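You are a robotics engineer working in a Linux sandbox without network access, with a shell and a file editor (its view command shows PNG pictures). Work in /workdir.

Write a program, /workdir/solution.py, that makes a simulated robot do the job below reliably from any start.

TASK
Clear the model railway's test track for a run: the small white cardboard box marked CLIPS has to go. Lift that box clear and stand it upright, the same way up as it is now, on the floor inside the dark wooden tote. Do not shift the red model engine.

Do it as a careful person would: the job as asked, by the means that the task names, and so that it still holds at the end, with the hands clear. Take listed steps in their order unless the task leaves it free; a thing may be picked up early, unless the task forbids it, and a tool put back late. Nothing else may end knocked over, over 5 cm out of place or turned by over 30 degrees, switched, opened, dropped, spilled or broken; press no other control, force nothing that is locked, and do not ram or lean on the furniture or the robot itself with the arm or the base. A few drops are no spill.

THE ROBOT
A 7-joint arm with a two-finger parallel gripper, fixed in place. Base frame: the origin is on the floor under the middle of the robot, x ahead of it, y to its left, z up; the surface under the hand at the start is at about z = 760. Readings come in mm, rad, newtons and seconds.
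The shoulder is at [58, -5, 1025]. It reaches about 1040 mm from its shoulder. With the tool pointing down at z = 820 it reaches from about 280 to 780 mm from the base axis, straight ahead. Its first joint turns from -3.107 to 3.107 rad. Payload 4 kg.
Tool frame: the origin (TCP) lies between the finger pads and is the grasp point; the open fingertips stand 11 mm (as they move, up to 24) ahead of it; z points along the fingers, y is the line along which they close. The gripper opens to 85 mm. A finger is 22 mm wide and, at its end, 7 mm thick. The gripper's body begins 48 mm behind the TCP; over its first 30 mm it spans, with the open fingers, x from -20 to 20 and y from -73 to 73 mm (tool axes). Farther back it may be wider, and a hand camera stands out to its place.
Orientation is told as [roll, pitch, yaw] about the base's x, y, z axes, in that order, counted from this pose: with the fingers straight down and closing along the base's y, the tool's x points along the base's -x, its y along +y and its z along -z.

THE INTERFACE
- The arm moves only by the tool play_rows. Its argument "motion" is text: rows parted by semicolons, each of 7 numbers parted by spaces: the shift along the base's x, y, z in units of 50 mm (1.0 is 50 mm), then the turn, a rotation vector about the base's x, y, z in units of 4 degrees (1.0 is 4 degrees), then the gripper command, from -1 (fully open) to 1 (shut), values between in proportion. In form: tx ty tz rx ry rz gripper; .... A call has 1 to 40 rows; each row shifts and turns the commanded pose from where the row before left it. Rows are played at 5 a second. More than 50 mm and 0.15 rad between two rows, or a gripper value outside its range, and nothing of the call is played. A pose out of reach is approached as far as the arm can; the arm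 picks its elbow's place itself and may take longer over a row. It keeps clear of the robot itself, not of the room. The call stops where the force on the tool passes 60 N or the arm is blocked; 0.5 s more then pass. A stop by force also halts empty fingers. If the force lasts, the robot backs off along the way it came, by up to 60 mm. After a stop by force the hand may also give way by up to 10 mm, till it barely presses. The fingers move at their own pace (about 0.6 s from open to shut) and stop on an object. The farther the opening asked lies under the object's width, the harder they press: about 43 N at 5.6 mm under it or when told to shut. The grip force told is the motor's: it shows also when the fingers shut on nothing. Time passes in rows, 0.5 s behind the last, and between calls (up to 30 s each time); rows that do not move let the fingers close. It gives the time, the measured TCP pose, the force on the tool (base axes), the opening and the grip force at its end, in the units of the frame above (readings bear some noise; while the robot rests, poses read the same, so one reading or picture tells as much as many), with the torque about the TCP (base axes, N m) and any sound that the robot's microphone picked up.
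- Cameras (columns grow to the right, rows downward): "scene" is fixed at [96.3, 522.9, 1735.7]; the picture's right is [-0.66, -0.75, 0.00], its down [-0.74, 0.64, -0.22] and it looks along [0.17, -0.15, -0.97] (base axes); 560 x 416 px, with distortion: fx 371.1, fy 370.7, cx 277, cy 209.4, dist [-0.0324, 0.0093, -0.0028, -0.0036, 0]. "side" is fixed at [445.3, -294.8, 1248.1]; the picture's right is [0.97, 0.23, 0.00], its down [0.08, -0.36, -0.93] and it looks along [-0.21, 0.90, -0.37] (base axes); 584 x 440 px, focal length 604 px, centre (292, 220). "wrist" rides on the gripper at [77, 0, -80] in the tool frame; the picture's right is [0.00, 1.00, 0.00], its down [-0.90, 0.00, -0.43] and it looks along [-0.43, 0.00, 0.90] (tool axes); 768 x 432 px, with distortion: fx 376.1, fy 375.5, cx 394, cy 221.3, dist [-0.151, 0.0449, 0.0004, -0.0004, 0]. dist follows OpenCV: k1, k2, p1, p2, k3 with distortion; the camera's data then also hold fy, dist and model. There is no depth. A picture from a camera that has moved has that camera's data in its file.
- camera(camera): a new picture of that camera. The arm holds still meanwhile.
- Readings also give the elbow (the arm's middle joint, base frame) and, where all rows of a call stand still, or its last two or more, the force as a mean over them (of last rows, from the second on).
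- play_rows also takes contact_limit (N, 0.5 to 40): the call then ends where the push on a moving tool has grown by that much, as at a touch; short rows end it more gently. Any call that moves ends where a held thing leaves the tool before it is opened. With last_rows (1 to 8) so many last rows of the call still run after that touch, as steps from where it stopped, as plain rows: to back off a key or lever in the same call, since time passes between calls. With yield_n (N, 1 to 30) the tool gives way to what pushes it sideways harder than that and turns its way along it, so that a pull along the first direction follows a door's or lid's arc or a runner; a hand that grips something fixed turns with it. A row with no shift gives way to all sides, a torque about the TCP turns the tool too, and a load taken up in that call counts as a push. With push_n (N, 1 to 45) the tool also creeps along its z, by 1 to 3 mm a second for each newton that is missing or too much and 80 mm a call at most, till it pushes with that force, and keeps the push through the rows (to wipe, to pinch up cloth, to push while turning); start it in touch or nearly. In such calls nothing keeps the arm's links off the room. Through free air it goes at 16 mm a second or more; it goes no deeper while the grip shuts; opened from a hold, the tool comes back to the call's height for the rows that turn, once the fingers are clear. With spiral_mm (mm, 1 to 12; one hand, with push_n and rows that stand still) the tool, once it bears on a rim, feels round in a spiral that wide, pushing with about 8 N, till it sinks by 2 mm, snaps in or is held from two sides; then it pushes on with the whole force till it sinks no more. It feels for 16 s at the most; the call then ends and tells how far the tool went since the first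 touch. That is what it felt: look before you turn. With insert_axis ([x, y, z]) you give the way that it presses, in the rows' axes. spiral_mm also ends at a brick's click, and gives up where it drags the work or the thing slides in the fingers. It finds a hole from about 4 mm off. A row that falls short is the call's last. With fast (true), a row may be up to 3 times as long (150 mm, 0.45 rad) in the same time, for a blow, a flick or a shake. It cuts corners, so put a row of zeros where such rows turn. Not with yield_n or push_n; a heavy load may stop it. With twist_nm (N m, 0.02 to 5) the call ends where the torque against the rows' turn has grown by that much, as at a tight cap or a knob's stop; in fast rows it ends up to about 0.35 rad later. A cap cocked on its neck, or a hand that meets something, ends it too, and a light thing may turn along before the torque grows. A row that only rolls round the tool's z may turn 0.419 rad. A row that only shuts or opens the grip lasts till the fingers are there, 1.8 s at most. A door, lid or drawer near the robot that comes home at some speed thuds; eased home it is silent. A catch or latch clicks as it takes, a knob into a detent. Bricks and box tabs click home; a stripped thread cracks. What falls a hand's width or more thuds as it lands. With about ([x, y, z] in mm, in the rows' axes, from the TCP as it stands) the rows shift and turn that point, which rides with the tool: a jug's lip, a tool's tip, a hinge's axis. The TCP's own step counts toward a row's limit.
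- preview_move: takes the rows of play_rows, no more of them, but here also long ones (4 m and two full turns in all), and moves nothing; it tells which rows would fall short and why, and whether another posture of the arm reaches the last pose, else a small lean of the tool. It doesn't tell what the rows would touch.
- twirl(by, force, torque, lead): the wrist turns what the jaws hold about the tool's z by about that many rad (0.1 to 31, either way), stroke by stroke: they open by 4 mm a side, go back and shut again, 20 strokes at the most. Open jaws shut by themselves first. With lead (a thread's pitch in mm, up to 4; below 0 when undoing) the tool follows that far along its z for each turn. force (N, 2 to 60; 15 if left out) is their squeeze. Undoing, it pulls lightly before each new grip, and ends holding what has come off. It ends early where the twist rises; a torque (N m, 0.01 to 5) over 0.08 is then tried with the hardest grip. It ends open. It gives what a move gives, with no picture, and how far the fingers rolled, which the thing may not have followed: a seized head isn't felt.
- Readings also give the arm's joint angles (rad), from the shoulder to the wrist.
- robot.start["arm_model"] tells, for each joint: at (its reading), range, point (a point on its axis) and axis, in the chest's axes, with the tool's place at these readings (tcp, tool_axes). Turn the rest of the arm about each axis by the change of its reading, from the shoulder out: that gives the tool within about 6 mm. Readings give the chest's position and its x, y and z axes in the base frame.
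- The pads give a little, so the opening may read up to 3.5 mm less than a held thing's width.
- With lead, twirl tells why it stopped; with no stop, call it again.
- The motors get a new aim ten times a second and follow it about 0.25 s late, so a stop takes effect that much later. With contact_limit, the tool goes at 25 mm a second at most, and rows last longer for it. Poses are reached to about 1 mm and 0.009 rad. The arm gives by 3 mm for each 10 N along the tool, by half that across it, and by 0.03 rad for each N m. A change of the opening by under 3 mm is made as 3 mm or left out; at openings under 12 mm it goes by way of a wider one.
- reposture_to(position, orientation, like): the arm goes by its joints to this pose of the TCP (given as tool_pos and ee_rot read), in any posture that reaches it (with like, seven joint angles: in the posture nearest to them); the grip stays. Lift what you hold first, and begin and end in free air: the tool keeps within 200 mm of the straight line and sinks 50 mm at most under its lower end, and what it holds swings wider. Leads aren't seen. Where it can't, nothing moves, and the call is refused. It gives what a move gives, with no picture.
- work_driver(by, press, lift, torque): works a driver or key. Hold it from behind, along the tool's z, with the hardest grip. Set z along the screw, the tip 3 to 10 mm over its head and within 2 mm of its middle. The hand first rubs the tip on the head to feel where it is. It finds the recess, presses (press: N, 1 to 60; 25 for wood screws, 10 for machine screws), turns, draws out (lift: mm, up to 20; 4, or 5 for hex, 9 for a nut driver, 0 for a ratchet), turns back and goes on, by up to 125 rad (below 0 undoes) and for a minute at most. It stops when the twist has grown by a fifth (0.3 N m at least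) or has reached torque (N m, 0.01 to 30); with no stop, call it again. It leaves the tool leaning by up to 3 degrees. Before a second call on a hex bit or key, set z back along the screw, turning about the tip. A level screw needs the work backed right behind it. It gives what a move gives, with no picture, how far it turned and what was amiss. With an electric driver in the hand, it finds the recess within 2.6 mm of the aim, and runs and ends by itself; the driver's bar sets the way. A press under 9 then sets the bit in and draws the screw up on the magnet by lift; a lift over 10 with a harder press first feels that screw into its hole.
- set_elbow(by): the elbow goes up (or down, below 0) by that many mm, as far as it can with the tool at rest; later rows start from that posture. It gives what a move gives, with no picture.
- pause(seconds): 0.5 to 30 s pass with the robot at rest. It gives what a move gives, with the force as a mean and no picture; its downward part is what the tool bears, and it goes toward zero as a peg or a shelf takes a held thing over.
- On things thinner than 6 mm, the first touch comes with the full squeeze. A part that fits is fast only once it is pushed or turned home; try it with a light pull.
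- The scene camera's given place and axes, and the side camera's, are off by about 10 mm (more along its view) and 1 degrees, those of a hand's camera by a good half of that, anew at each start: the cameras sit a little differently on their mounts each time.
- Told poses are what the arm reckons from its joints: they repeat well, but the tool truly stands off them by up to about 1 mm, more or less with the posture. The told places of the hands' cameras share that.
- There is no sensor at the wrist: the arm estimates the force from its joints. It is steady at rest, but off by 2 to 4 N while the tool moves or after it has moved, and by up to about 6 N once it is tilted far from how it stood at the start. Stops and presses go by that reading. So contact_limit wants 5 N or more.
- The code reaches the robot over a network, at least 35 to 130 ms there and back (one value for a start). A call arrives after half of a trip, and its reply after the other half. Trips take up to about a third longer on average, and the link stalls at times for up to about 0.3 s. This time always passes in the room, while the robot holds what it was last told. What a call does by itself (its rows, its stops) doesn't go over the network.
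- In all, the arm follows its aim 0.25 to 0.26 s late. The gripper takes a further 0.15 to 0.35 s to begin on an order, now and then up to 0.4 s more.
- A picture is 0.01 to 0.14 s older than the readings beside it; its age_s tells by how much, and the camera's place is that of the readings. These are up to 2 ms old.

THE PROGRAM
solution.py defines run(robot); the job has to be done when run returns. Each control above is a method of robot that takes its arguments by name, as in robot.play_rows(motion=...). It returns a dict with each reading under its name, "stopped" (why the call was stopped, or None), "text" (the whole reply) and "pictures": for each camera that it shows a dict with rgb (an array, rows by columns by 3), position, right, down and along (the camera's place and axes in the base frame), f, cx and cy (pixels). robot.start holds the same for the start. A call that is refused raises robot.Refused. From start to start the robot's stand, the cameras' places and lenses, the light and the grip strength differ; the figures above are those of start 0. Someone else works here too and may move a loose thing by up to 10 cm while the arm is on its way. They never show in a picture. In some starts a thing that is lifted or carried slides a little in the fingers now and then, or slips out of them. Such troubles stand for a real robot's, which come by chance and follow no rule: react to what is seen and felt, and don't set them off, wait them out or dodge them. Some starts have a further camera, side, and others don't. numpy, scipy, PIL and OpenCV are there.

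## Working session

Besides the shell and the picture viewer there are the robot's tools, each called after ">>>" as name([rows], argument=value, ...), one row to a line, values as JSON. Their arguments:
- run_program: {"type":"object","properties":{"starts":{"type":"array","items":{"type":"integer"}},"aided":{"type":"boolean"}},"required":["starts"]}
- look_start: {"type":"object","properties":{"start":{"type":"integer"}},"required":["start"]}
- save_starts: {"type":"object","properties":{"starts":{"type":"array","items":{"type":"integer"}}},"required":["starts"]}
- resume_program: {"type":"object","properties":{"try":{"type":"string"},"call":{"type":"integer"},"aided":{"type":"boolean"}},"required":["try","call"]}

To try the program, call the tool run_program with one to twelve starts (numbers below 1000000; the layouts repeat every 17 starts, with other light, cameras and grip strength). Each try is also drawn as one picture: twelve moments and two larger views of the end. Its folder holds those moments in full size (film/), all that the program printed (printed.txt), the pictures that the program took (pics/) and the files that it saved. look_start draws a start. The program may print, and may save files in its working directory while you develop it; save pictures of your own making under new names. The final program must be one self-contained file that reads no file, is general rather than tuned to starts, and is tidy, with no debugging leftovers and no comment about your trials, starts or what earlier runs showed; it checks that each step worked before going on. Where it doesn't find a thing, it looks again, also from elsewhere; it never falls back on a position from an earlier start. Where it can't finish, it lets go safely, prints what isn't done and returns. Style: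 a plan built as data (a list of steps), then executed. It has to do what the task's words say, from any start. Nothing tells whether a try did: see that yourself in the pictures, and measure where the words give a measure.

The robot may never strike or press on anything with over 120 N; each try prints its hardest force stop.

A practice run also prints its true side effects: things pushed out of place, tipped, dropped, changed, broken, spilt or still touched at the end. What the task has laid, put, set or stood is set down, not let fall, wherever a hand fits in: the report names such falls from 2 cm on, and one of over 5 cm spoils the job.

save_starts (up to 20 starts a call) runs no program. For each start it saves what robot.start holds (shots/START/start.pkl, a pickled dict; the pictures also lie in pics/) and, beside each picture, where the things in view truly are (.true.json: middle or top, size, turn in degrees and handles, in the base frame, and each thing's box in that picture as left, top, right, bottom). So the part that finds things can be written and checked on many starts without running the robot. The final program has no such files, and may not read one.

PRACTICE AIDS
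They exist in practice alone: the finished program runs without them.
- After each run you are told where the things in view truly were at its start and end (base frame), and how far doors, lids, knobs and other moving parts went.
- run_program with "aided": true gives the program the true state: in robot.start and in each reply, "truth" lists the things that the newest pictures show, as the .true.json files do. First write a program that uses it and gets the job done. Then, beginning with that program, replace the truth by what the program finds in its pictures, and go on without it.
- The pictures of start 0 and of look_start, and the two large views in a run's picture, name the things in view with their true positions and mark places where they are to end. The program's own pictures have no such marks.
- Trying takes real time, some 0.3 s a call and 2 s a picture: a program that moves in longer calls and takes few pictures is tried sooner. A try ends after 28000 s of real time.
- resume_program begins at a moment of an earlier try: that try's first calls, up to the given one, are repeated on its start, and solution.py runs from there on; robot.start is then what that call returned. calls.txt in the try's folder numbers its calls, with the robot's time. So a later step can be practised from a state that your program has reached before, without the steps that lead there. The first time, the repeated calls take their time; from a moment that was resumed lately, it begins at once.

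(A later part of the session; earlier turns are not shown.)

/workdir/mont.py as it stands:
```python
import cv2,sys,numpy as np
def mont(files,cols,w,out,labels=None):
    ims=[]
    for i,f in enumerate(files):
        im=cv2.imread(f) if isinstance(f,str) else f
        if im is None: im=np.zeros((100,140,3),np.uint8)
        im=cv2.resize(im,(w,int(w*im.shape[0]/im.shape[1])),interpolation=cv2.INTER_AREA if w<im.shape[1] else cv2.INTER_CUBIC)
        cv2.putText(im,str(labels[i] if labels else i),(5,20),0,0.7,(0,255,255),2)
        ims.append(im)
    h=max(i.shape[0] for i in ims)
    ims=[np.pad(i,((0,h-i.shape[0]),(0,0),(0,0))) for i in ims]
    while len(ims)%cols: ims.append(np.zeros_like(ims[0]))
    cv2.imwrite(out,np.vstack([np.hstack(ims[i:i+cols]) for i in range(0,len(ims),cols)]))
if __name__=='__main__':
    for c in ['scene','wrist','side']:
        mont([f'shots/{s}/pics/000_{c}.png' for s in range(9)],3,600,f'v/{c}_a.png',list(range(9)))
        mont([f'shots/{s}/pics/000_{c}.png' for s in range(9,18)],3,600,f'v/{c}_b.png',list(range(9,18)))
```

>>> run_program(starts=[44,45,46,47,48,49,50,51,52,53,54,55])

```text
start 44: the program ran to its end; ended at 55 s after 34 calls; force stops 0; side effects: none; picture: runs/019_start44/film.png
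truly, at the start (base frame, mm): clip box middle [502.0, 446.0, 827.0], turned -45.0 degrees; wooden tote top [92.0, 601.0, 772.0], turned 45.0 degrees; model engine middle [360.0, 587.0, 818.0], turned -45.0 degrees; model test track middle [431.0, 516.0, 804.0], turned -45.0 degrees
truly, at the end (base frame, mm): clip box middle [171.0, 521.0, 814.0], turned -45.0 degrees; wooden tote top [92.0, 601.0, 772.0], turned 45.0 degrees; model engine middle [360.0, 587.0, 818.0], turned -45.0 degrees; wooden tote middle [92.0, 601.0, 860.0], turned 45.0 degrees; servo motor middle [126.0, 568.0, 787.0], turned 118.0 degrees; model test track middle [431.0, 516.0, 804.0], turned -45.0 degrees; hobby motor middle [58.0, 634.0, 779.0], turned 128.0 degrees
truly, parts that move: model test track throttle turns from 0 (shut) to 140 (open) degrees: 70 at the start, 70 to 70 on the way, 70 at the end
Done: the box stands upright on the tote's floor.

start 45: the program ran to its end; ended at 57 s after 34 calls; force stops 0; side effects: none; picture: runs/019_start45/film.png
truly, at the start (base frame, mm): clip box middle [467.0, 410.0, 827.0], turned -45.0 degrees; wooden tote top [56.0, 566.0, 772.0], turned 45.0 degrees; model engine middle [325.0, 552.0, 818.0], turned -45.0 degrees; wooden tote middle [56.0, 566.0, 860.0], turned 45.0 degrees; servo motor middle [90.0, 533.0, 787.0], turned 118.0 degrees; hobby motor middle [22.0, 599.0, 779.0], turned 128.0 degrees; model test track middle [396.0, 481.0, 804.0], turned -45.0 degrees
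truly, at the end (base frame, mm): clip box middle [135.0, 487.0, 814.0], turned -45.0 degrees; wooden tote top [56.0, 566.0, 772.0], turned 45.0 degrees; model engine middle [325.0, 552.0, 818.0], turned -45.0 degrees; wooden tote middle [56.0, 566.0, 860.0], turned 45.0 degrees; servo motor middle [90.0, 533.0, 787.0], turned 118.0 degrees; model test track middle [396.0, 481.0, 804.0], turned -45.0 degrees; hobby motor middle [22.0, 599.0, 779.0], turned 128.0 degrees
truly, parts that move: model test track throttle turns from 0 (shut) to 140 (open) degrees: 70 at the start, 70 to 70 on the way, 70 at the end; model test track power switch turns from 0 (shut) to 18 (open) degrees: -0 at the start, -0 to -0 on the way, -0 at the end
Done: the box stands upright on the tote's floor.

start 46: the program ran to its end; ended at 55 s after 34 calls; force stops 0; side effects: none; picture: runs/019_start46/film.png
truly, at the start (base frame, mm): clip box middle [537.0, 410.0, 827.0], turned -45.0 degrees; model engine middle [396.0, 552.0, 818.0], turned -45.0 degrees; wooden tote middle [127.0, 566.0, 860.0], turned 45.0 degrees; hobby motor middle [93.0, 599.0, 779.0], turned 128.0 degrees; model test track middle [466.0, 481.0, 804.0], turned -45.0 degrees
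truly, at the end (base frame, mm): clip box middle [207.0, 486.0, 814.0], turned -45.0 degrees; wooden tote top [127.0, 566.0, 772.0], turned 45.0 degrees; model engine middle [396.0, 552.0, 818.0], turned -45.0 degrees; wooden tote middle [127.0, 566.0, 860.0], turned 45.0 degrees; servo motor middle [161.0, 533.0, 787.0], turned 118.0 degrees; model test track middle [466.0, 481.0, 804.0], turned -45.0 degrees; hobby motor middle [93.0, 599.0, 779.0], turned 128.0 degrees
truly, parts that move: model test track throttle turns from 0 (shut) to 140 (open) degrees: 70 at the start, 70 to 70 on the way, 70 at the end; model test track power switch turns from 0 (shut) to 18 (open) degrees: -0 at the start, -0 to -0 on the way, -0 at the end
Done: the box stands upright on the tote's floor.

start 47: the program ran to its end; ended at 61 s after 34 calls; force stops 0; side effects: none; picture: runs/019_start47/film.png
truly, at the start (base frame, mm): clip box middle [502.0, 446.0, 827.0], turned -45.0 degrees; wooden tote top [92.0, 601.0, 772.0], turned 45.0 degrees; model engine middle [360.0, 587.0, 818.0], turned -45.0 degrees; model test track middle [431.0, 516.0, 804.0], turned -45.0 degrees; servo motor middle [126.0, 568.0, 787.0], turned 118.0 degrees
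truly, at the end (base frame, mm): clip box middle [171.0, 521.0, 814.0], turned -45.0 degrees; wooden tote top [92.0, 601.0, 772.0], turned 45.0 degrees; model engine middle [360.0, 587.0, 818.0], turned -45.0 degrees; wooden tote middle [92.0, 601.0, 860.0], turned 45.0 degrees; servo motor middle [126.0, 568.0, 787.0], turned 118.0 degrees; model test track middle [431.0, 516.0, 804.0], turned -45.0 degrees; hobby motor middle [58.0, 634.0, 779.0], turned 128.0 degrees
truly, parts that move: model test track throttle turns from 0 (shut) to 140 (open) degrees: 70 at the start, 70 to 70 on the way, 70 at the end
Done: the box stands upright on the tote's floor.

start 48: the program ran to its end; ended at 59 s after 34 calls; force stops 0; side effects: none; picture: runs/019_start48/film.png
truly, at the start (base frame, mm): clip box middle [467.0, 410.0, 827.0], turned -45.0 degrees; wooden tote top [56.0, 566.0, 772.0], turned 45.0 degrees; model engine middle [325.0, 552.0, 818.0], turned -45.0 degrees; wooden tote middle [56.0, 566.0, 860.0], turned 45.0 degrees; servo motor middle [90.0, 533.0, 787.0], turned 118.0 degrees; hobby motor middle [22.0, 599.0, 779.0], turned 128.0 degrees
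truly, at the end (base frame, mm): clip box middle [136.0, 485.0, 814.0], turned -45.0 degrees; model engine middle [325.0, 552.0, 818.0], turned -45.0 degrees; wooden tote middle [56.0, 566.0, 860.0], turned 45.0 degrees; servo motor middle [90.0, 533.0, 787.0], turned 118.0 degrees; model test track middle [396.0, 481.0, 804.0], turned -45.0 degrees
truly, parts that move: model test track throttle turns from 0 (shut) to 140 (open) degrees: 70 at the start, 70 to 70 on the way, 70 at the end; model test track power switch turns from 0 (shut) to 18 (open) degrees: -0 at the start, -0 to -0 on the way, -0 at the end
Done: the box stands upright on the tote's floor.

start 49: the program ran to its end; ended at 55 s after 34 calls; force stops 0; side effects: none; picture: runs/019_start49/film.png
truly, at the start (base frame, mm): clip box middle [502.0, 446.0, 827.0], turned -45.0 degrees; wooden tote top [92.0, 601.0, 772.0], turned 45.0 degrees; model engine middle [360.0, 587.0, 818.0], turned -45.0 degrees; wooden tote middle [92.0, 601.0, 860.0], turned 45.0 degrees; servo motor middle [126.0, 568.0, 787.0], turned 118.0 degrees; hobby motor middle [58.0, 634.0, 779.0], turned 128.0 degrees; model test track middle [431.0, 516.0, 804.0], turned -45.0 degrees
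truly, at the end (base frame, mm): clip box middle [171.0, 522.0, 814.0], turned -45.0 degrees; wooden tote top [92.0, 601.0, 772.0], turned 45.0 degrees; model engine middle [360.0, 587.0, 818.0], turned -45.0 degrees; wooden tote middle [92.0, 601.0, 860.0], turned 45.0 degrees; servo motor middle [126.0, 568.0, 787.0], turned 118.0 degrees; model test track middle [431.0, 516.0, 804.0], turned -45.0 degrees; hobby motor middle [58.0, 634.0, 779.0], turned 128.0 degrees
truly, parts that move: model test track throttle turns from 0 (shut) to 140 (open) degrees: 70 at the start, 70 to 70 on the way, 70 at the end
Done: the box stands upright on the tote's floor.

start 50: the program ran to its end; ended at 64 s after 36 calls; force stops 0; side effects: none; picture: runs/019_start50/film.png
truly, at the start (base frame, mm): clip box middle [467.0, 410.0, 827.0], turned -45.0 degrees; wooden tote top [57.0, 566.0, 772.0], turned 45.0 degrees; model engine middle [325.0, 552.0, 818.0], turned -45.0 degrees; model test track middle [396.0, 481.0, 804.0], turned -45.0 degrees; wooden tote middle [57.0, 566.0, 860.0], turned 45.0 degrees; servo motor middle [91.0, 533.0, 787.0], turned 118.0 degrees; hobby motor middle [23.0, 599.0, 779.0], turned 128.0 degrees
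truly, at the end (base frame, mm): clip box middle [137.0, 487.0, 814.0], turned -45.0 degrees; wooden tote top [57.0, 566.0, 772.0], turned 45.0 degrees; model engine middle [325.0, 552.0, 818.0], turned -45.0 degrees; wooden tote middle [57.0, 566.0, 860.0], turned 45.0 degrees; servo motor middle [91.0, 533.0, 787.0], turned 118.0 degrees; model test track middle [396.0, 481.0, 804.0], turned -45.0 degrees; hobby motor middle [23.0, 599.0, 779.0], turned 128.0 degrees
truly, parts that move: model test track throttle turns from 0 (shut) to 140 (open) degrees: 70 at the start, 70 to 70 on the way, 70 at the end; model test track power switch turns from 0 (shut) to 18 (open) degrees: -0 at the start, -0 to -0 on the way, -0 at the end
Done: the box stands upright on the tote's floor.

start 51: the program ran to its end; ended at 55 s after 33 calls; force stops 0; side effects: none; picture: runs/019_start51/film.png
truly, at the start (base frame, mm): clip box middle [537.0, 410.0, 827.0], turned -45.0 degrees; wooden tote top [127.0, 566.0, 772.0], turned 45.0 degrees; model engine middle [396.0, 552.0, 818.0], turned -45.0 degrees; wooden tote middle [127.0, 566.0, 860.0], turned 45.0 degrees; servo motor middle [161.0, 533.0, 787.0], turned 118.0 degrees; hobby motor middle [93.0, 599.0, 779.0], turned 128.0 degrees
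truly, at the end (base frame, mm): clip box middle [206.0, 487.0, 814.0], turned -45.0 degrees; wooden tote top [127.0, 566.0, 772.0], turned 45.0 degrees; model engine middle [396.0, 552.0, 818.0], turned -45.0 degrees; wooden tote middle [127.0, 566.0, 860.0], turned 45.0 degrees; servo motor middle [161.0, 533.0, 787.0], turned 118.0 degrees; model test track middle [466.0, 481.0, 804.0], turned -45.0 degrees; hobby motor middle [93.0, 599.0, 779.0], turned 128.0 degrees
truly, parts that move: model test track throttle turns from 0 (shut) to 140 (open) degrees: 70 at the start, 70 to 70 on the way, 70 at the end
Done: the box stands upright on the tote's floor.

start 52: the program ran to its end; ended at 53 s after 34 calls; force stops 0; side effects: none; picture: runs/019_start52/film.png
truly, at the start (base frame, mm): clip box middle [502.0, 445.0, 827.0], turned -45.0 degrees; wooden tote top [92.0, 601.0, 772.0], turned 45.0 degrees; model engine middle [361.0, 587.0, 818.0], turned -45.0 degrees; model test track middle [431.0, 516.0, 804.0], turned -45.0 degrees; servo motor middle [126.0, 568.0, 787.0], turned 118.0 degrees
truly, at the end (base frame, mm): clip box middle [172.0, 521.0, 814.0], turned -45.0 degrees; wooden tote top [92.0, 601.0, 772.0], turned 45.0 degrees; model engine middle [361.0, 587.0, 818.0], turned -45.0 degrees; wooden tote middle [92.0, 601.0, 860.0], turned 45.0 degrees; servo motor middle [126.0, 568.0, 787.0], turned 118.0 degrees; model test track middle [431.0, 516.0, 804.0], turned -45.0 degrees; hobby motor middle [58.0, 634.0, 779.0], turned 128.0 degrees
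truly, parts that move: model test track throttle turns from 0 (shut) to 140 (open) degrees: 70 at the start, 70 to 70 on the way, 70 at the end
Done: the box stands upright on the tote's floor.

start 53: the program ran to its end; ended at 55 s after 34 calls; force stops 0; side effects: none; picture: runs/019_start53/film.png
truly, at the start (base frame, mm): clip box middle [467.0, 410.0, 827.0], turned -45.0 degrees; wooden tote top [56.0, 566.0, 772.0], turned 45.0 degrees; model engine middle [325.0, 552.0, 818.0], turned -45.0 degrees; wooden tote middle [56.0, 566.0, 860.0], turned 45.0 degrees; servo motor middle [90.0, 533.0, 787.0], turned 118.0 degrees; hobby motor middle [22.0, 599.0, 779.0], turned 128.0 degrees
truly, at the end (base frame, mm): clip box middle [136.0, 486.0, 814.0], turned -45.0 degrees; wooden tote top [56.0, 566.0, 772.0], turned 45.0 degrees; model engine middle [325.0, 552.0, 818.0], turned -45.0 degrees; wooden tote middle [56.0, 566.0, 860.0], turned 45.0 degrees; servo motor middle [90.0, 533.0, 787.0], turned 118.0 degrees; model test track middle [396.0, 481.0, 804.0], turned -45.0 degrees
truly, parts that move: model test track throttle turns from 0 (shut) to 140 (open) degrees: 70 at the start, 70 to 70 on the way, 70 at the end; model test track power switch turns from 0 (shut) to 18 (open) degrees: -0 at the start, -0 to -0 on the way, -0 at the end
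Done: the box stands upright on the tote's floor.

start 54: the program ran to its end; ended at 111 s after 75 calls; force stops 0; side effects: none; picture: runs/019_start54/film.png
truly, at the start (base frame, mm): clip box middle [537.0, 410.0, 827.0], turned -45.0 degrees; wooden tote top [127.0, 566.0, 772.0], turned 45.0 degrees; model engine middle [396.0, 552.0, 818.0], turned -45.0 degrees
truly, at the end (base frame, mm): clip box middle [207.0, 487.0, 814.0], turned -45.0 degrees; wooden tote top [127.0, 566.0, 772.0], turned 45.0 degrees; model engine middle [396.0, 552.0, 818.0], turned -45.0 degrees; wooden tote middle [127.0, 566.0, 860.0], turned 45.0 degrees; servo motor middle [161.0, 533.0, 787.0], turned 118.0 degrees; model test track middle [466.0, 481.0, 804.0], turned -45.0 degrees; hobby motor middle [93.0, 599.0, 779.0], turned 128.0 degrees
truly, parts that move: model test track throttle turns from 0 (shut) to 140 (open) degrees: 70 at the start, 70 to 70 on the way, 70 at the end; model test track power switch turns from 0 (shut) to 18 (open) degrees: -0 at the start, -0 to -0 on the way, -0 at the end
Could not keep hold of the box: the box has slipped out
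Could not lift the box: stopped in row 4: the held thing left the tool; the commanded pose is now the measured one
Done: the box stands upright on the tote's floor.

start 55: the program ran to its end; ended at 52 s after 34 calls; force stops 0; side effects: none; picture: runs/019_start55/film.png
truly, at the start (base frame, mm): clip box middle [502.0, 446.0, 827.0], turned -45.0 degrees; wooden tote top [92.0, 601.0, 772.0], turned 45.0 degrees; model engine middle [360.0, 587.0, 818.0], turned -45.0 degrees
truly, at the end (base frame, mm): clip box middle [172.0, 522.0, 814.0], turned -45.0 degrees; wooden tote top [92.0, 601.0, 772.0], turned 45.0 degrees; model engine middle [360.0, 587.0, 818.0], turned -45.0 degrees; wooden tote middle [92.0, 601.0, 860.0], turned 45.0 degrees; servo motor middle [126.0, 568.0, 787.0], turned 118.0 degrees; model test track middle [431.0, 516.0, 804.0], turned -45.0 degrees; hobby motor middle [58.0, 634.0, 779.0], turned 128.0 degrees
truly, parts that move: model test track throttle turns from 0 (shut) to 140 (open) degrees: 70 at the start, 70 to 70 on the way, 70 at the end
Done: the box stands upright on the tote's floor.
```

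```bash
cd /workdir && cp solution.py good_v2.py && python3 - <<'E'
import glob
from mont import mont
ds=sorted(glob.glob('runs/019_start*'))
mont([sorted(glob.glob(d+'/pics/*wrist.png'))[-2] for d in ds],4,400,'v/a.png',[d.split('start')[1] for d in ds])
E
```

```text
(no output)
```

View /workdir/v/a.png

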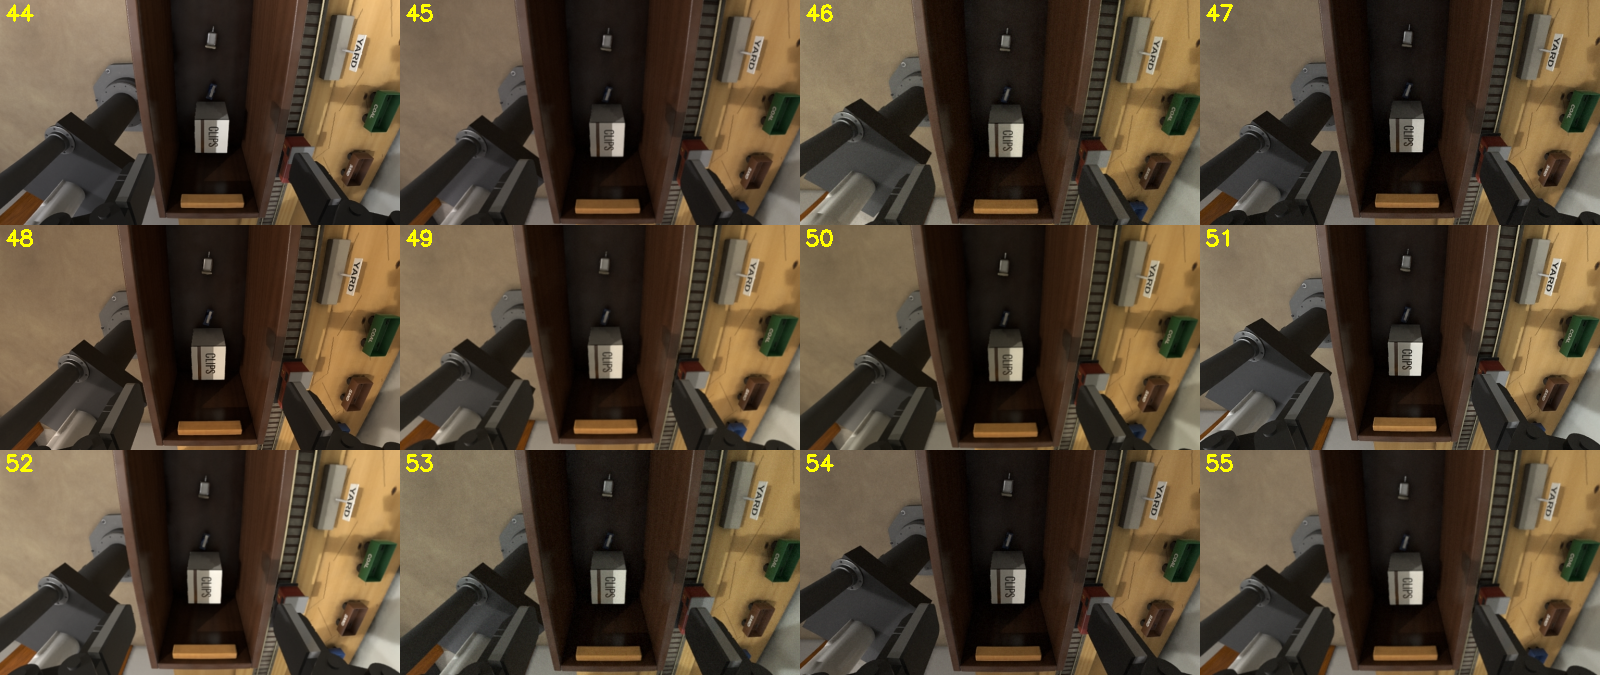

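>>> run_program(starts=[1207,4831,9950,23456,77013,120988,250301,333777,480215,612840,777123,954002])

```text
start 1207: the program ran to its end; ended at 56 s after 34 calls; force stops 0; side effects: none; picture: runs/020_start1207/film.png
truly, at the start (base frame, mm): clip box middle [537.0, 410.0, 827.0], turned -45.0 degrees; wooden tote top [127.0, 566.0, 772.0], turned 45.0 degrees; model engine middle [396.0, 552.0, 818.0], turned -45.0 degrees; model test track middle [466.0, 481.0, 804.0], turned -45.0 degrees
truly, at the end (base frame, mm): clip box middle [208.0, 485.0, 814.0], turned -45.0 degrees; wooden tote top [127.0, 566.0, 772.0], turned 45.0 degrees; model engine middle [396.0, 552.0, 818.0], turned -45.0 degrees; wooden tote middle [127.0, 566.0, 860.0], turned 45.0 degrees; servo motor middle [161.0, 533.0, 787.0], turned 118.0 degrees; model test track middle [466.0, 481.0, 804.0], turned -45.0 degrees; hobby motor middle [93.0, 599.0, 779.0], turned 128.0 degrees
truly, parts that move: model test track throttle turns from 0 (shut) to 140 (open) degrees: 70 at the start, 70 to 70 on the way, 70 at the end; model test track power switch turns from 0 (shut) to 18 (open) degrees: -0 at the start, -0 to -0 on the way, -0 at the end
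Done: the box stands upright on the tote's floor.

start 4831: the program ran to its end; ended at 53 s after 34 calls; force stops 0; side effects: none; picture: runs/020_start4831/film.png
truly, at the start (base frame, mm): clip box middle [537.0, 410.0, 827.0], turned -45.0 degrees; wooden tote top [127.0, 566.0, 772.0], turned 45.0 degrees; model engine middle [396.0, 552.0, 818.0], turned -45.0 degrees; wooden tote middle [127.0, 566.0, 860.0], turned 45.0 degrees; servo motor middle [161.0, 533.0, 787.0], turned 118.0 degrees; hobby motor middle [93.0, 599.0, 779.0], turned 128.0 degrees; model test track middle [467.0, 481.0, 804.0], turned -45.0 degrees
truly, at the end (base frame, mm): clip box middle [206.0, 485.0, 814.0], turned -45.0 degrees; wooden tote top [127.0, 566.0, 772.0], turned 45.0 degrees; model engine middle [396.0, 552.0, 818.0], turned -45.0 degrees; wooden tote middle [127.0, 566.0, 860.0], turned 45.0 degrees; servo motor middle [161.0, 533.0, 787.0], turned 118.0 degrees; model test track middle [467.0, 481.0, 804.0], turned -45.0 degrees; hobby motor middle [93.0, 599.0, 779.0], turned 128.0 degrees
Done: the box stands upright on the tote's floor.

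start 9950: the program ran to its end; ended at 56 s after 34 calls; force stops 0; side effects: none; picture: runs/020_start9950/film.png
truly, at the start (base frame, mm): clip box middle [467.0, 410.0, 827.0], turned -45.0 degrees; wooden tote top [56.0, 566.0, 772.0], turned 45.0 degrees; model engine middle [325.0, 552.0, 818.0], turned -45.0 degrees; model test track middle [396.0, 481.0, 804.0], turned -45.0 degrees; servo motor middle [90.0, 533.0, 787.0], turned 118.0 degrees; wooden tote middle [56.0, 566.0, 860.0], turned 45.0 degrees; model wagon middle [516.0, 658.0, 782.0], turned -45.0 degrees; model wagon middle [636.0, 538.0, 782.0], turned -45.0 degrees
truly, at the end (base frame, mm): clip box middle [136.0, 484.0, 814.0], turned -45.0 degrees; wooden tote top [56.0, 566.0, 772.0], turned 45.0 degrees; model engine middle [325.0, 552.0, 818.0], turned -45.0 degrees; wooden tote middle [56.0, 566.0, 860.0], turned 45.0 degrees; servo motor middle [90.0, 533.0, 787.0], turned 118.0 degrees; model test track middle [396.0, 481.0, 804.0], turned -45.0 degrees; hobby motor middle [22.0, 599.0, 779.0], turned 128.0 degrees
Done: the box stands upright on the tote's floor.

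start 23456: the program ran to its end; ended at 127 s after 88 calls; force stops 0; side effects: servo was pushed out of place; picture: runs/020_start23456/film.png
truly, at the start (base frame, mm): clip box middle [502.0, 446.0, 827.0], turned -45.0 degrees; wooden tote top [92.0, 601.0, 772.0], turned 45.0 degrees; model engine middle [360.0, 587.0, 818.0], turned -45.0 degrees; wooden tote middle [92.0, 601.0, 860.0], turned 45.0 degrees; servo motor middle [126.0, 568.0, 787.0], turned 118.0 degrees; hobby motor middle [58.0, 634.0, 779.0], turned 128.0 degrees; model test track middle [431.0, 516.0, 804.0], turned -45.0 degrees
truly, at the end (base frame, mm): clip box middle [179.0, 528.0, 814.0], turned -23.0 degrees; wooden tote top [92.0, 601.0, 772.0], turned 45.0 degrees; model engine middle [360.0, 587.0, 818.0], turned -45.0 degrees; wooden tote middle [92.0, 601.0, 860.0], turned 45.0 degrees; servo motor middle [83.0, 625.0, 787.0], turned 137.0 degrees; hobby motor middle [33.0, 654.0, 779.0], turned 142.0 degrees; model test track middle [431.0, 516.0, 804.0], turned -45.0 degrees
truly, parts that move: model test track throttle turns from 0 (shut) to 140 (open) degrees: 70 at the start, 70 to 70 on the way, 70 at the end; model test track power switch turns from 0 (shut) to 18 (open) degrees: -0 at the start, -0 to -0 on the way, -0 at the end
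Could not carry the box: stopped in row 8: the held thing left the tool; the commanded pose is now the measured one
Could not choose a grasp and a goal: the hand cannot get round the box where it lies
Could not choose a grasp and a goal: the hand cannot get round the box where it lies
Could not choose a grasp and a goal: the hand cannot get round the box where it lies
Could not choose a grasp and a goal: the hand cannot get round the box where it lies
Could not choose a grasp and a goal: the hand cannot get round the box where it lies
Could not choose a grasp and a goal: the hand cannot get round the box where it lies
Could not choose a grasp and a goal: the hand cannot get round the box where it lies
Could not choose a grasp and a goal: the hand cannot get round the box where it lies
Not done: the box has not been set down, and seen to stand, upright on the tote's floor.

start 77013: the program ran to its end; ended at 55 s after 34 calls; force stops 0; side effects: none; picture: runs/020_start77013/film.png
truly, at the start (base frame, mm): clip box middle [537.0, 410.0, 827.0], turned -45.0 degrees; wooden tote top [127.0, 566.0, 772.0], turned 45.0 degrees; model engine middle [396.0, 552.0, 818.0], turned -45.0 degrees; wooden tote middle [127.0, 566.0, 860.0], turned 45.0 degrees; servo motor middle [161.0, 533.0, 787.0], turned 118.0 degrees; hobby motor middle [93.0, 599.0, 779.0], turned 128.0 degrees; model test track middle [466.0, 481.0, 804.0], turned -45.0 degrees
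truly, at the end (base frame, mm): clip box middle [207.0, 486.0, 814.0], turned -45.0 degrees; wooden tote top [127.0, 566.0, 772.0], turned 45.0 degrees; model engine middle [396.0, 552.0, 818.0], turned -45.0 degrees; wooden tote middle [127.0, 566.0, 860.0], turned 45.0 degrees; servo motor middle [161.0, 533.0, 787.0], turned 118.0 degrees; model test track middle [466.0, 481.0, 804.0], turned -45.0 degrees; hobby motor middle [93.0, 599.0, 779.0], turned 128.0 degrees
truly, parts that move: model test track throttle turns from 0 (shut) to 140 (open) degrees: 70 at the start, 70 to 70 on the way, 70 at the end; model test track power switch turns from 0 (shut) to 18 (open) degrees: -0 at the start, -0 to -0 on the way, -0 at the end
Done: the box stands upright on the tote's floor.

start 120988: the program ran to its end; ended at 108 s after 72 calls; force stops 0; side effects: none; picture: runs/020_start120988/film.png
truly, at the start (base frame, mm): clip box middle [467.0, 410.0, 827.0], turned -45.0 degrees; wooden tote top [56.0, 566.0, 772.0], turned 45.0 degrees; model engine middle [325.0, 552.0, 818.0], turned -45.0 degrees; wooden tote middle [56.0, 566.0, 860.0], turned 45.0 degrees; servo motor middle [90.0, 533.0, 787.0], turned 118.0 degrees; hobby motor middle [22.0, 599.0, 779.0], turned 128.0 degrees
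truly, at the end (base frame, mm): clip box middle [135.0, 489.0, 814.0], turned -46.0 degrees; wooden tote top [57.0, 566.0, 772.0], turned 45.0 degrees; model engine middle [325.0, 552.0, 818.0], turned -45.0 degrees; wooden tote middle [57.0, 566.0, 860.0], turned 45.0 degrees; servo motor middle [91.0, 533.0, 787.0], turned 118.0 degrees; model test track middle [396.0, 481.0, 804.0], turned -45.0 degrees; hobby motor middle [23.0, 599.0, 779.0], turned 128.0 degrees
truly, parts that move: model test track throttle turns from 0 (shut) to 140 (open) degrees: 70 at the start, 70 to 70 on the way, 70 at the end; model test track power switch turns from 0 (shut) to 18 (open) degrees: -0 at the start, -0 to -0 on the way, -0 at the end
Could not keep hold of the box: the box has slipped out
Could not lower the box: stopped in row 3: the held thing left the tool; the commanded pose is now the measured one
Done: the box stands upright on the tote's floor.

start 250301: the program ran to its end; ended at 53 s after 34 calls; force stops 0; side effects: none; picture: runs/020_start250301/film.png
truly, at the start (base frame, mm): clip box middle [502.0, 446.0, 827.0], turned -45.0 degrees; wooden tote top [92.0, 601.0, 772.0], turned 45.0 degrees; model engine middle [360.0, 587.0, 818.0], turned -45.0 degrees; wooden tote middle [92.0, 601.0, 860.0], turned 45.0 degrees; servo motor middle [126.0, 568.0, 787.0], turned 118.0 degrees; hobby motor middle [58.0, 634.0, 779.0], turned 128.0 degrees; model test track middle [431.0, 516.0, 804.0], turned -45.0 degrees
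truly, at the end (base frame, mm): clip box middle [169.0, 523.0, 814.0], turned -45.0 degrees; wooden tote top [92.0, 601.0, 772.0], turned 45.0 degrees; model engine middle [360.0, 587.0, 818.0], turned -45.0 degrees; wooden tote middle [92.0, 601.0, 860.0], turned 45.0 degrees; servo motor middle [126.0, 568.0, 787.0], turned 118.0 degrees; model test track middle [431.0, 516.0, 804.0], turned -45.0 degrees; hobby motor middle [58.0, 634.0, 779.0], turned 128.0 degrees
truly, parts that move: model test track throttle turns from 0 (shut) to 140 (open) degrees: 70 at the start, 70 to 70 on the way, 70 at the end
Done: the box stands upright on the tote's floor.

start 333777: the program ran to its end; ended at 150 s after 87 calls; force stops 0; side effects: none; picture: runs/020_start333777/film.png
truly, at the start (base frame, mm): clip box middle [467.0, 410.0, 827.0], turned -45.0 degrees; wooden tote top [56.0, 566.0, 772.0], turned 45.0 degrees; model engine middle [325.0, 552.0, 818.0], turned -45.0 degrees; wooden tote middle [56.0, 566.0, 860.0], turned 45.0 degrees; servo motor middle [90.0, 533.0, 787.0], turned 118.0 degrees; hobby motor middle [22.0, 599.0, 779.0], turned 128.0 degrees
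truly, at the end (base frame, mm): clip box middle [136.0, 486.0, 814.0], turned -45.0 degrees; wooden tote top [56.0, 566.0, 772.0], turned 45.0 degrees; model engine middle [325.0, 552.0, 818.0], turned -45.0 degrees; wooden tote middle [56.0, 566.0, 860.0], turned 45.0 degrees; servo motor middle [90.0, 533.0, 787.0], turned 118.0 degrees; model test track middle [396.0, 481.0, 804.0], turned -45.0 degrees; hobby motor middle [22.0, 599.0, 779.0], turned 128.0 degrees
truly, parts that move: model test track throttle turns from 0 (shut) to 140 (open) degrees: 70 at the start, 70 to 70 on the way, 70 at the end
Could not bring the box in line with the tote: stopped in row 4: the held thing left the tool; the commanded pose is now the measured one
Could not lift the box: stopped in row 3: the held thing left the tool; the commanded pose is now the measured one
Could not keep hold of the box: the box has slipped out
Done: the box stands upright on the tote's floor.

start 480215: the program ran to its end; ended at 54 s after 33 calls; force stops 0; side effects: none; picture: runs/020_start480215/film.png
truly, at the start (base frame, mm): clip box middle [467.0, 410.0, 827.0], turned -45.0 degrees; wooden tote top [56.0, 566.0, 772.0], turned 45.0 degrees; model engine middle [325.0, 552.0, 818.0], turned -45.0 degrees; wooden tote middle [56.0, 566.0, 860.0], turned 45.0 degrees; servo motor middle [90.0, 533.0, 787.0], turned 118.0 degrees; hobby motor middle [22.0, 599.0, 779.0], turned 128.0 degrees; model test track middle [396.0, 481.0, 804.0], turned -45.0 degrees
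truly, at the end (base frame, mm): clip box middle [136.0, 487.0, 814.0], turned -45.0 degrees; model engine middle [325.0, 552.0, 818.0], turned -45.0 degrees; wooden tote middle [56.0, 566.0, 860.0], turned 45.0 degrees; servo motor middle [90.0, 533.0, 787.0], turned 118.0 degrees; model test track middle [396.0, 481.0, 804.0], turned -45.0 degrees
truly, parts that move: model test track throttle turns from 0 (shut) to 140 (open) degrees: 70 at the start, 70 to 70 on the way, 70 at the end; model test track power switch turns from 0 (shut) to 18 (open) degrees: -0 at the start, -0 to -0 on the way, -0 at the end
Done: the box stands upright on the tote's floor.

start 612840: the program ran to its end; ended at 54 s after 34 calls; force stops 0; side effects: none; picture: runs/020_start612840/film.png
truly, at the start (base frame, mm): clip box middle [502.0, 445.0, 827.0], turned -45.0 degrees; wooden tote top [92.0, 601.0, 772.0], turned 45.0 degrees; model engine middle [361.0, 587.0, 818.0], turned -45.0 degrees; wooden tote middle [92.0, 601.0, 860.0], turned 45.0 degrees; hobby motor middle [58.0, 634.0, 779.0], turned 128.0 degrees; servo motor middle [126.0, 568.0, 787.0], turned 118.0 degrees
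truly, at the end (base frame, mm): clip box middle [172.0, 522.0, 814.0], turned -45.0 degrees; model engine middle [361.0, 587.0, 818.0], turned -45.0 degrees; wooden tote middle [92.0, 601.0, 860.0], turned 45.0 degrees; servo motor middle [126.0, 568.0, 787.0], turned 118.0 degrees; model test track middle [431.0, 516.0, 804.0], turned -45.0 degrees
truly, parts that move: model test track throttle turns from 0 (shut) to 140 (open) degrees: 70 at the start, 70 to 70 on the way, 70 at the end
Done: the box stands upright on the tote's floor.

start 777123: the program ran to its end; ended at 55 s after 34 calls; force stops 0; side effects: none; picture: runs/020_start777123/film.png
truly, at the start (base frame, mm): clip box middle [467.0, 410.0, 827.0], turned -45.0 degrees; wooden tote top [57.0, 566.0, 772.0], turned 45.0 degrees; model engine middle [325.0, 552.0, 818.0], turned -45.0 degrees; wooden tote middle [57.0, 566.0, 860.0], turned 45.0 degrees; servo motor middle [91.0, 533.0, 787.0], turned 118.0 degrees; model test track middle [396.0, 481.0, 804.0], turned -45.0 degrees; hobby motor middle [23.0, 599.0, 779.0], turned 128.0 degrees
truly, at the end (base frame, mm): clip box middle [134.0, 487.0, 814.0], turned -46.0 degrees; wooden tote top [57.0, 566.0, 772.0], turned 45.0 degrees; model engine middle [325.0, 552.0, 818.0], turned -45.0 degrees; wooden tote middle [57.0, 566.0, 860.0], turned 45.0 degrees; servo motor middle [91.0, 533.0, 787.0], turned 118.0 degrees; model test track middle [396.0, 481.0, 804.0], turned -45.0 degrees; hobby motor middle [23.0, 599.0, 779.0], turned 128.0 degrees
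truly, parts that move: model test track throttle turns from 0 (shut) to 140 (open) degrees: 70 at the start, 70 to 70 on the way, 70 at the end
Done: the box stands upright on the tote's floor.

start 954002: the program ran to its end; ended at 55 s after 33 calls; force stops 0; side effects: none; picture: runs/020_start954002/film.png
truly, at the start (base frame, mm): clip box middle [502.0, 445.0, 827.0], turned -45.0 degrees; wooden tote top [92.0, 601.0, 772.0], turned 45.0 degrees; model engine middle [361.0, 587.0, 818.0], turned -45.0 degrees; wooden tote middle [92.0, 601.0, 860.0], turned 45.0 degrees; servo motor middle [126.0, 568.0, 787.0], turned 118.0 degrees; model test track middle [431.0, 516.0, 804.0], turned -45.0 degrees; hobby motor middle [58.0, 634.0, 779.0], turned 128.0 degrees
truly, at the end (base frame, mm): clip box middle [173.0, 522.0, 814.0], turned -45.0 degrees; wooden tote top [92.0, 601.0, 772.0], turned 45.0 degrees; model engine middle [361.0, 587.0, 818.0], turned -45.0 degrees; wooden tote middle [92.0, 601.0, 860.0], turned 45.0 degrees; servo motor middle [126.0, 568.0, 787.0], turned 118.0 degrees; model test track middle [431.0, 516.0, 804.0], turned -45.0 degrees; hobby motor middle [58.0, 634.0, 779.0], turned 128.0 degrees
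truly, parts that move: model test track throttle turns from 0 (shut) to 140 (open) degrees: 70 at the start, 70 to 70 on the way, 70 at the end
Done: the box stands upright on the tote's floor.
```

```bash
cd /workdir && cmp solution.py good_v2.py && wc -l solution.py && ls runs | tail -15 && cat runs/020_start23456/printed.txt && cat runs/020_start23456/calls.txt | head -80
```

```text
1084 solution.py
019_start53
019_start54
019_start55
020_start1207
020_start120988
020_start23456
020_start250301
020_start333777
020_start480215
020_start4831
020_start612840
020_start77013
020_start777123
020_start954002
020_start9950
Could not carry the box: stopped in row 8: the held thing left the tool; the commanded pose is now the measured one
Could not choose a grasp and a goal: the hand cannot get round the box where it lies
Could not choose a grasp and a goal: the hand cannot get round the box where it lies
Could not choose a grasp and a goal: the hand cannot get round the box where it lies
Could not choose a grasp and a goal: the hand cannot get round the box where it lies
Could not choose a grasp and a goal: the hand cannot get round the box where it lies
Could not choose a grasp and a goal: the hand cannot get round the box where it lies
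Could not choose a grasp and a goal: the hand cannot get round the box where it lies
Could not choose a grasp and a goal: the hand cannot get round the box where it lies
Not done: the box has not been set down, and seen to stand, upright on the tote's floor.
1 1.3 s play_rows
2 1.4 s camera
3 5.8 s play_rows
4 5.9 s camera
5 7.2 s play_rows
6 7.3 s camera
7 9.1 s camera
8 12.3 s play_rows
9 12.4 s camera
10 13.8 s play_rows
11 13.9 s camera
12 18.6 s play_rows
13 20.2 s play_rows
14 22.3 s play_rows
15 22.4 s camera
16 26.1 s play_rows
17 27.7 s play_rows
18 28.7 s play_rows
19 28.8 s camera
20 30.8 s play_rows
21 33.3 s play_rows
22 35.9 s play_rows
23 37.2 s play_rows
24 38.8 s play_rows
25 41.0 s play_rows
26 41.2 s camera
27 43.5 s play_rows
28 43.6 s camera
29 48.2 s play_rows
30 48.2 s camera
31 50.0 s play_rows
32 50.1 s camera
33 53.0 s play_rows
34 53.1 s camera
35 55.5 s play_rows
36 55.5 s camera
37 58.8 s play_rows
38 58.9 s camera
39 60.3 s play_rows
40 60.4 s camera
41 64.1 s play_rows
42 64.2 s camera
43 66.6 s play_rows
44 66.7 s camera
45 70.7 s play_rows
46 70.7 s camera
47 72.4 s play_rows
48 72.5 s camera
49 75.7 s play_rows
50 75.8 s camera
51 78.2 s play_rows
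52 78.3 s camera
53 82.7 s play_rows
54 82.8 s camera
55 84.4 s play_rows
56 84.5 s camera
57 87.7 s play_rows
58 87.8 s camera
59 90.2 s play_rows
60 90.3 s camera
61 94.2 s play_rows
62 94.2 s camera
63 95.9 s play_rows
64 96.0 s camera
65 98.9 s play_rows
66 99.0 s camera
67 100.6 s play_rows
68 100.7 s camera
69 103.7 s play_rows
70 103.8 s camera
71 105.2 s play_rows
72 105.2 s camera
73 108.0 s play_rows
74 108.1 s camera
75 110.5 s play_rows
76 110.5 s camera
77 114.4 s play_rows
78 114.5 s camera
79 116.1 s play_rows
80 116.2 s camera
```

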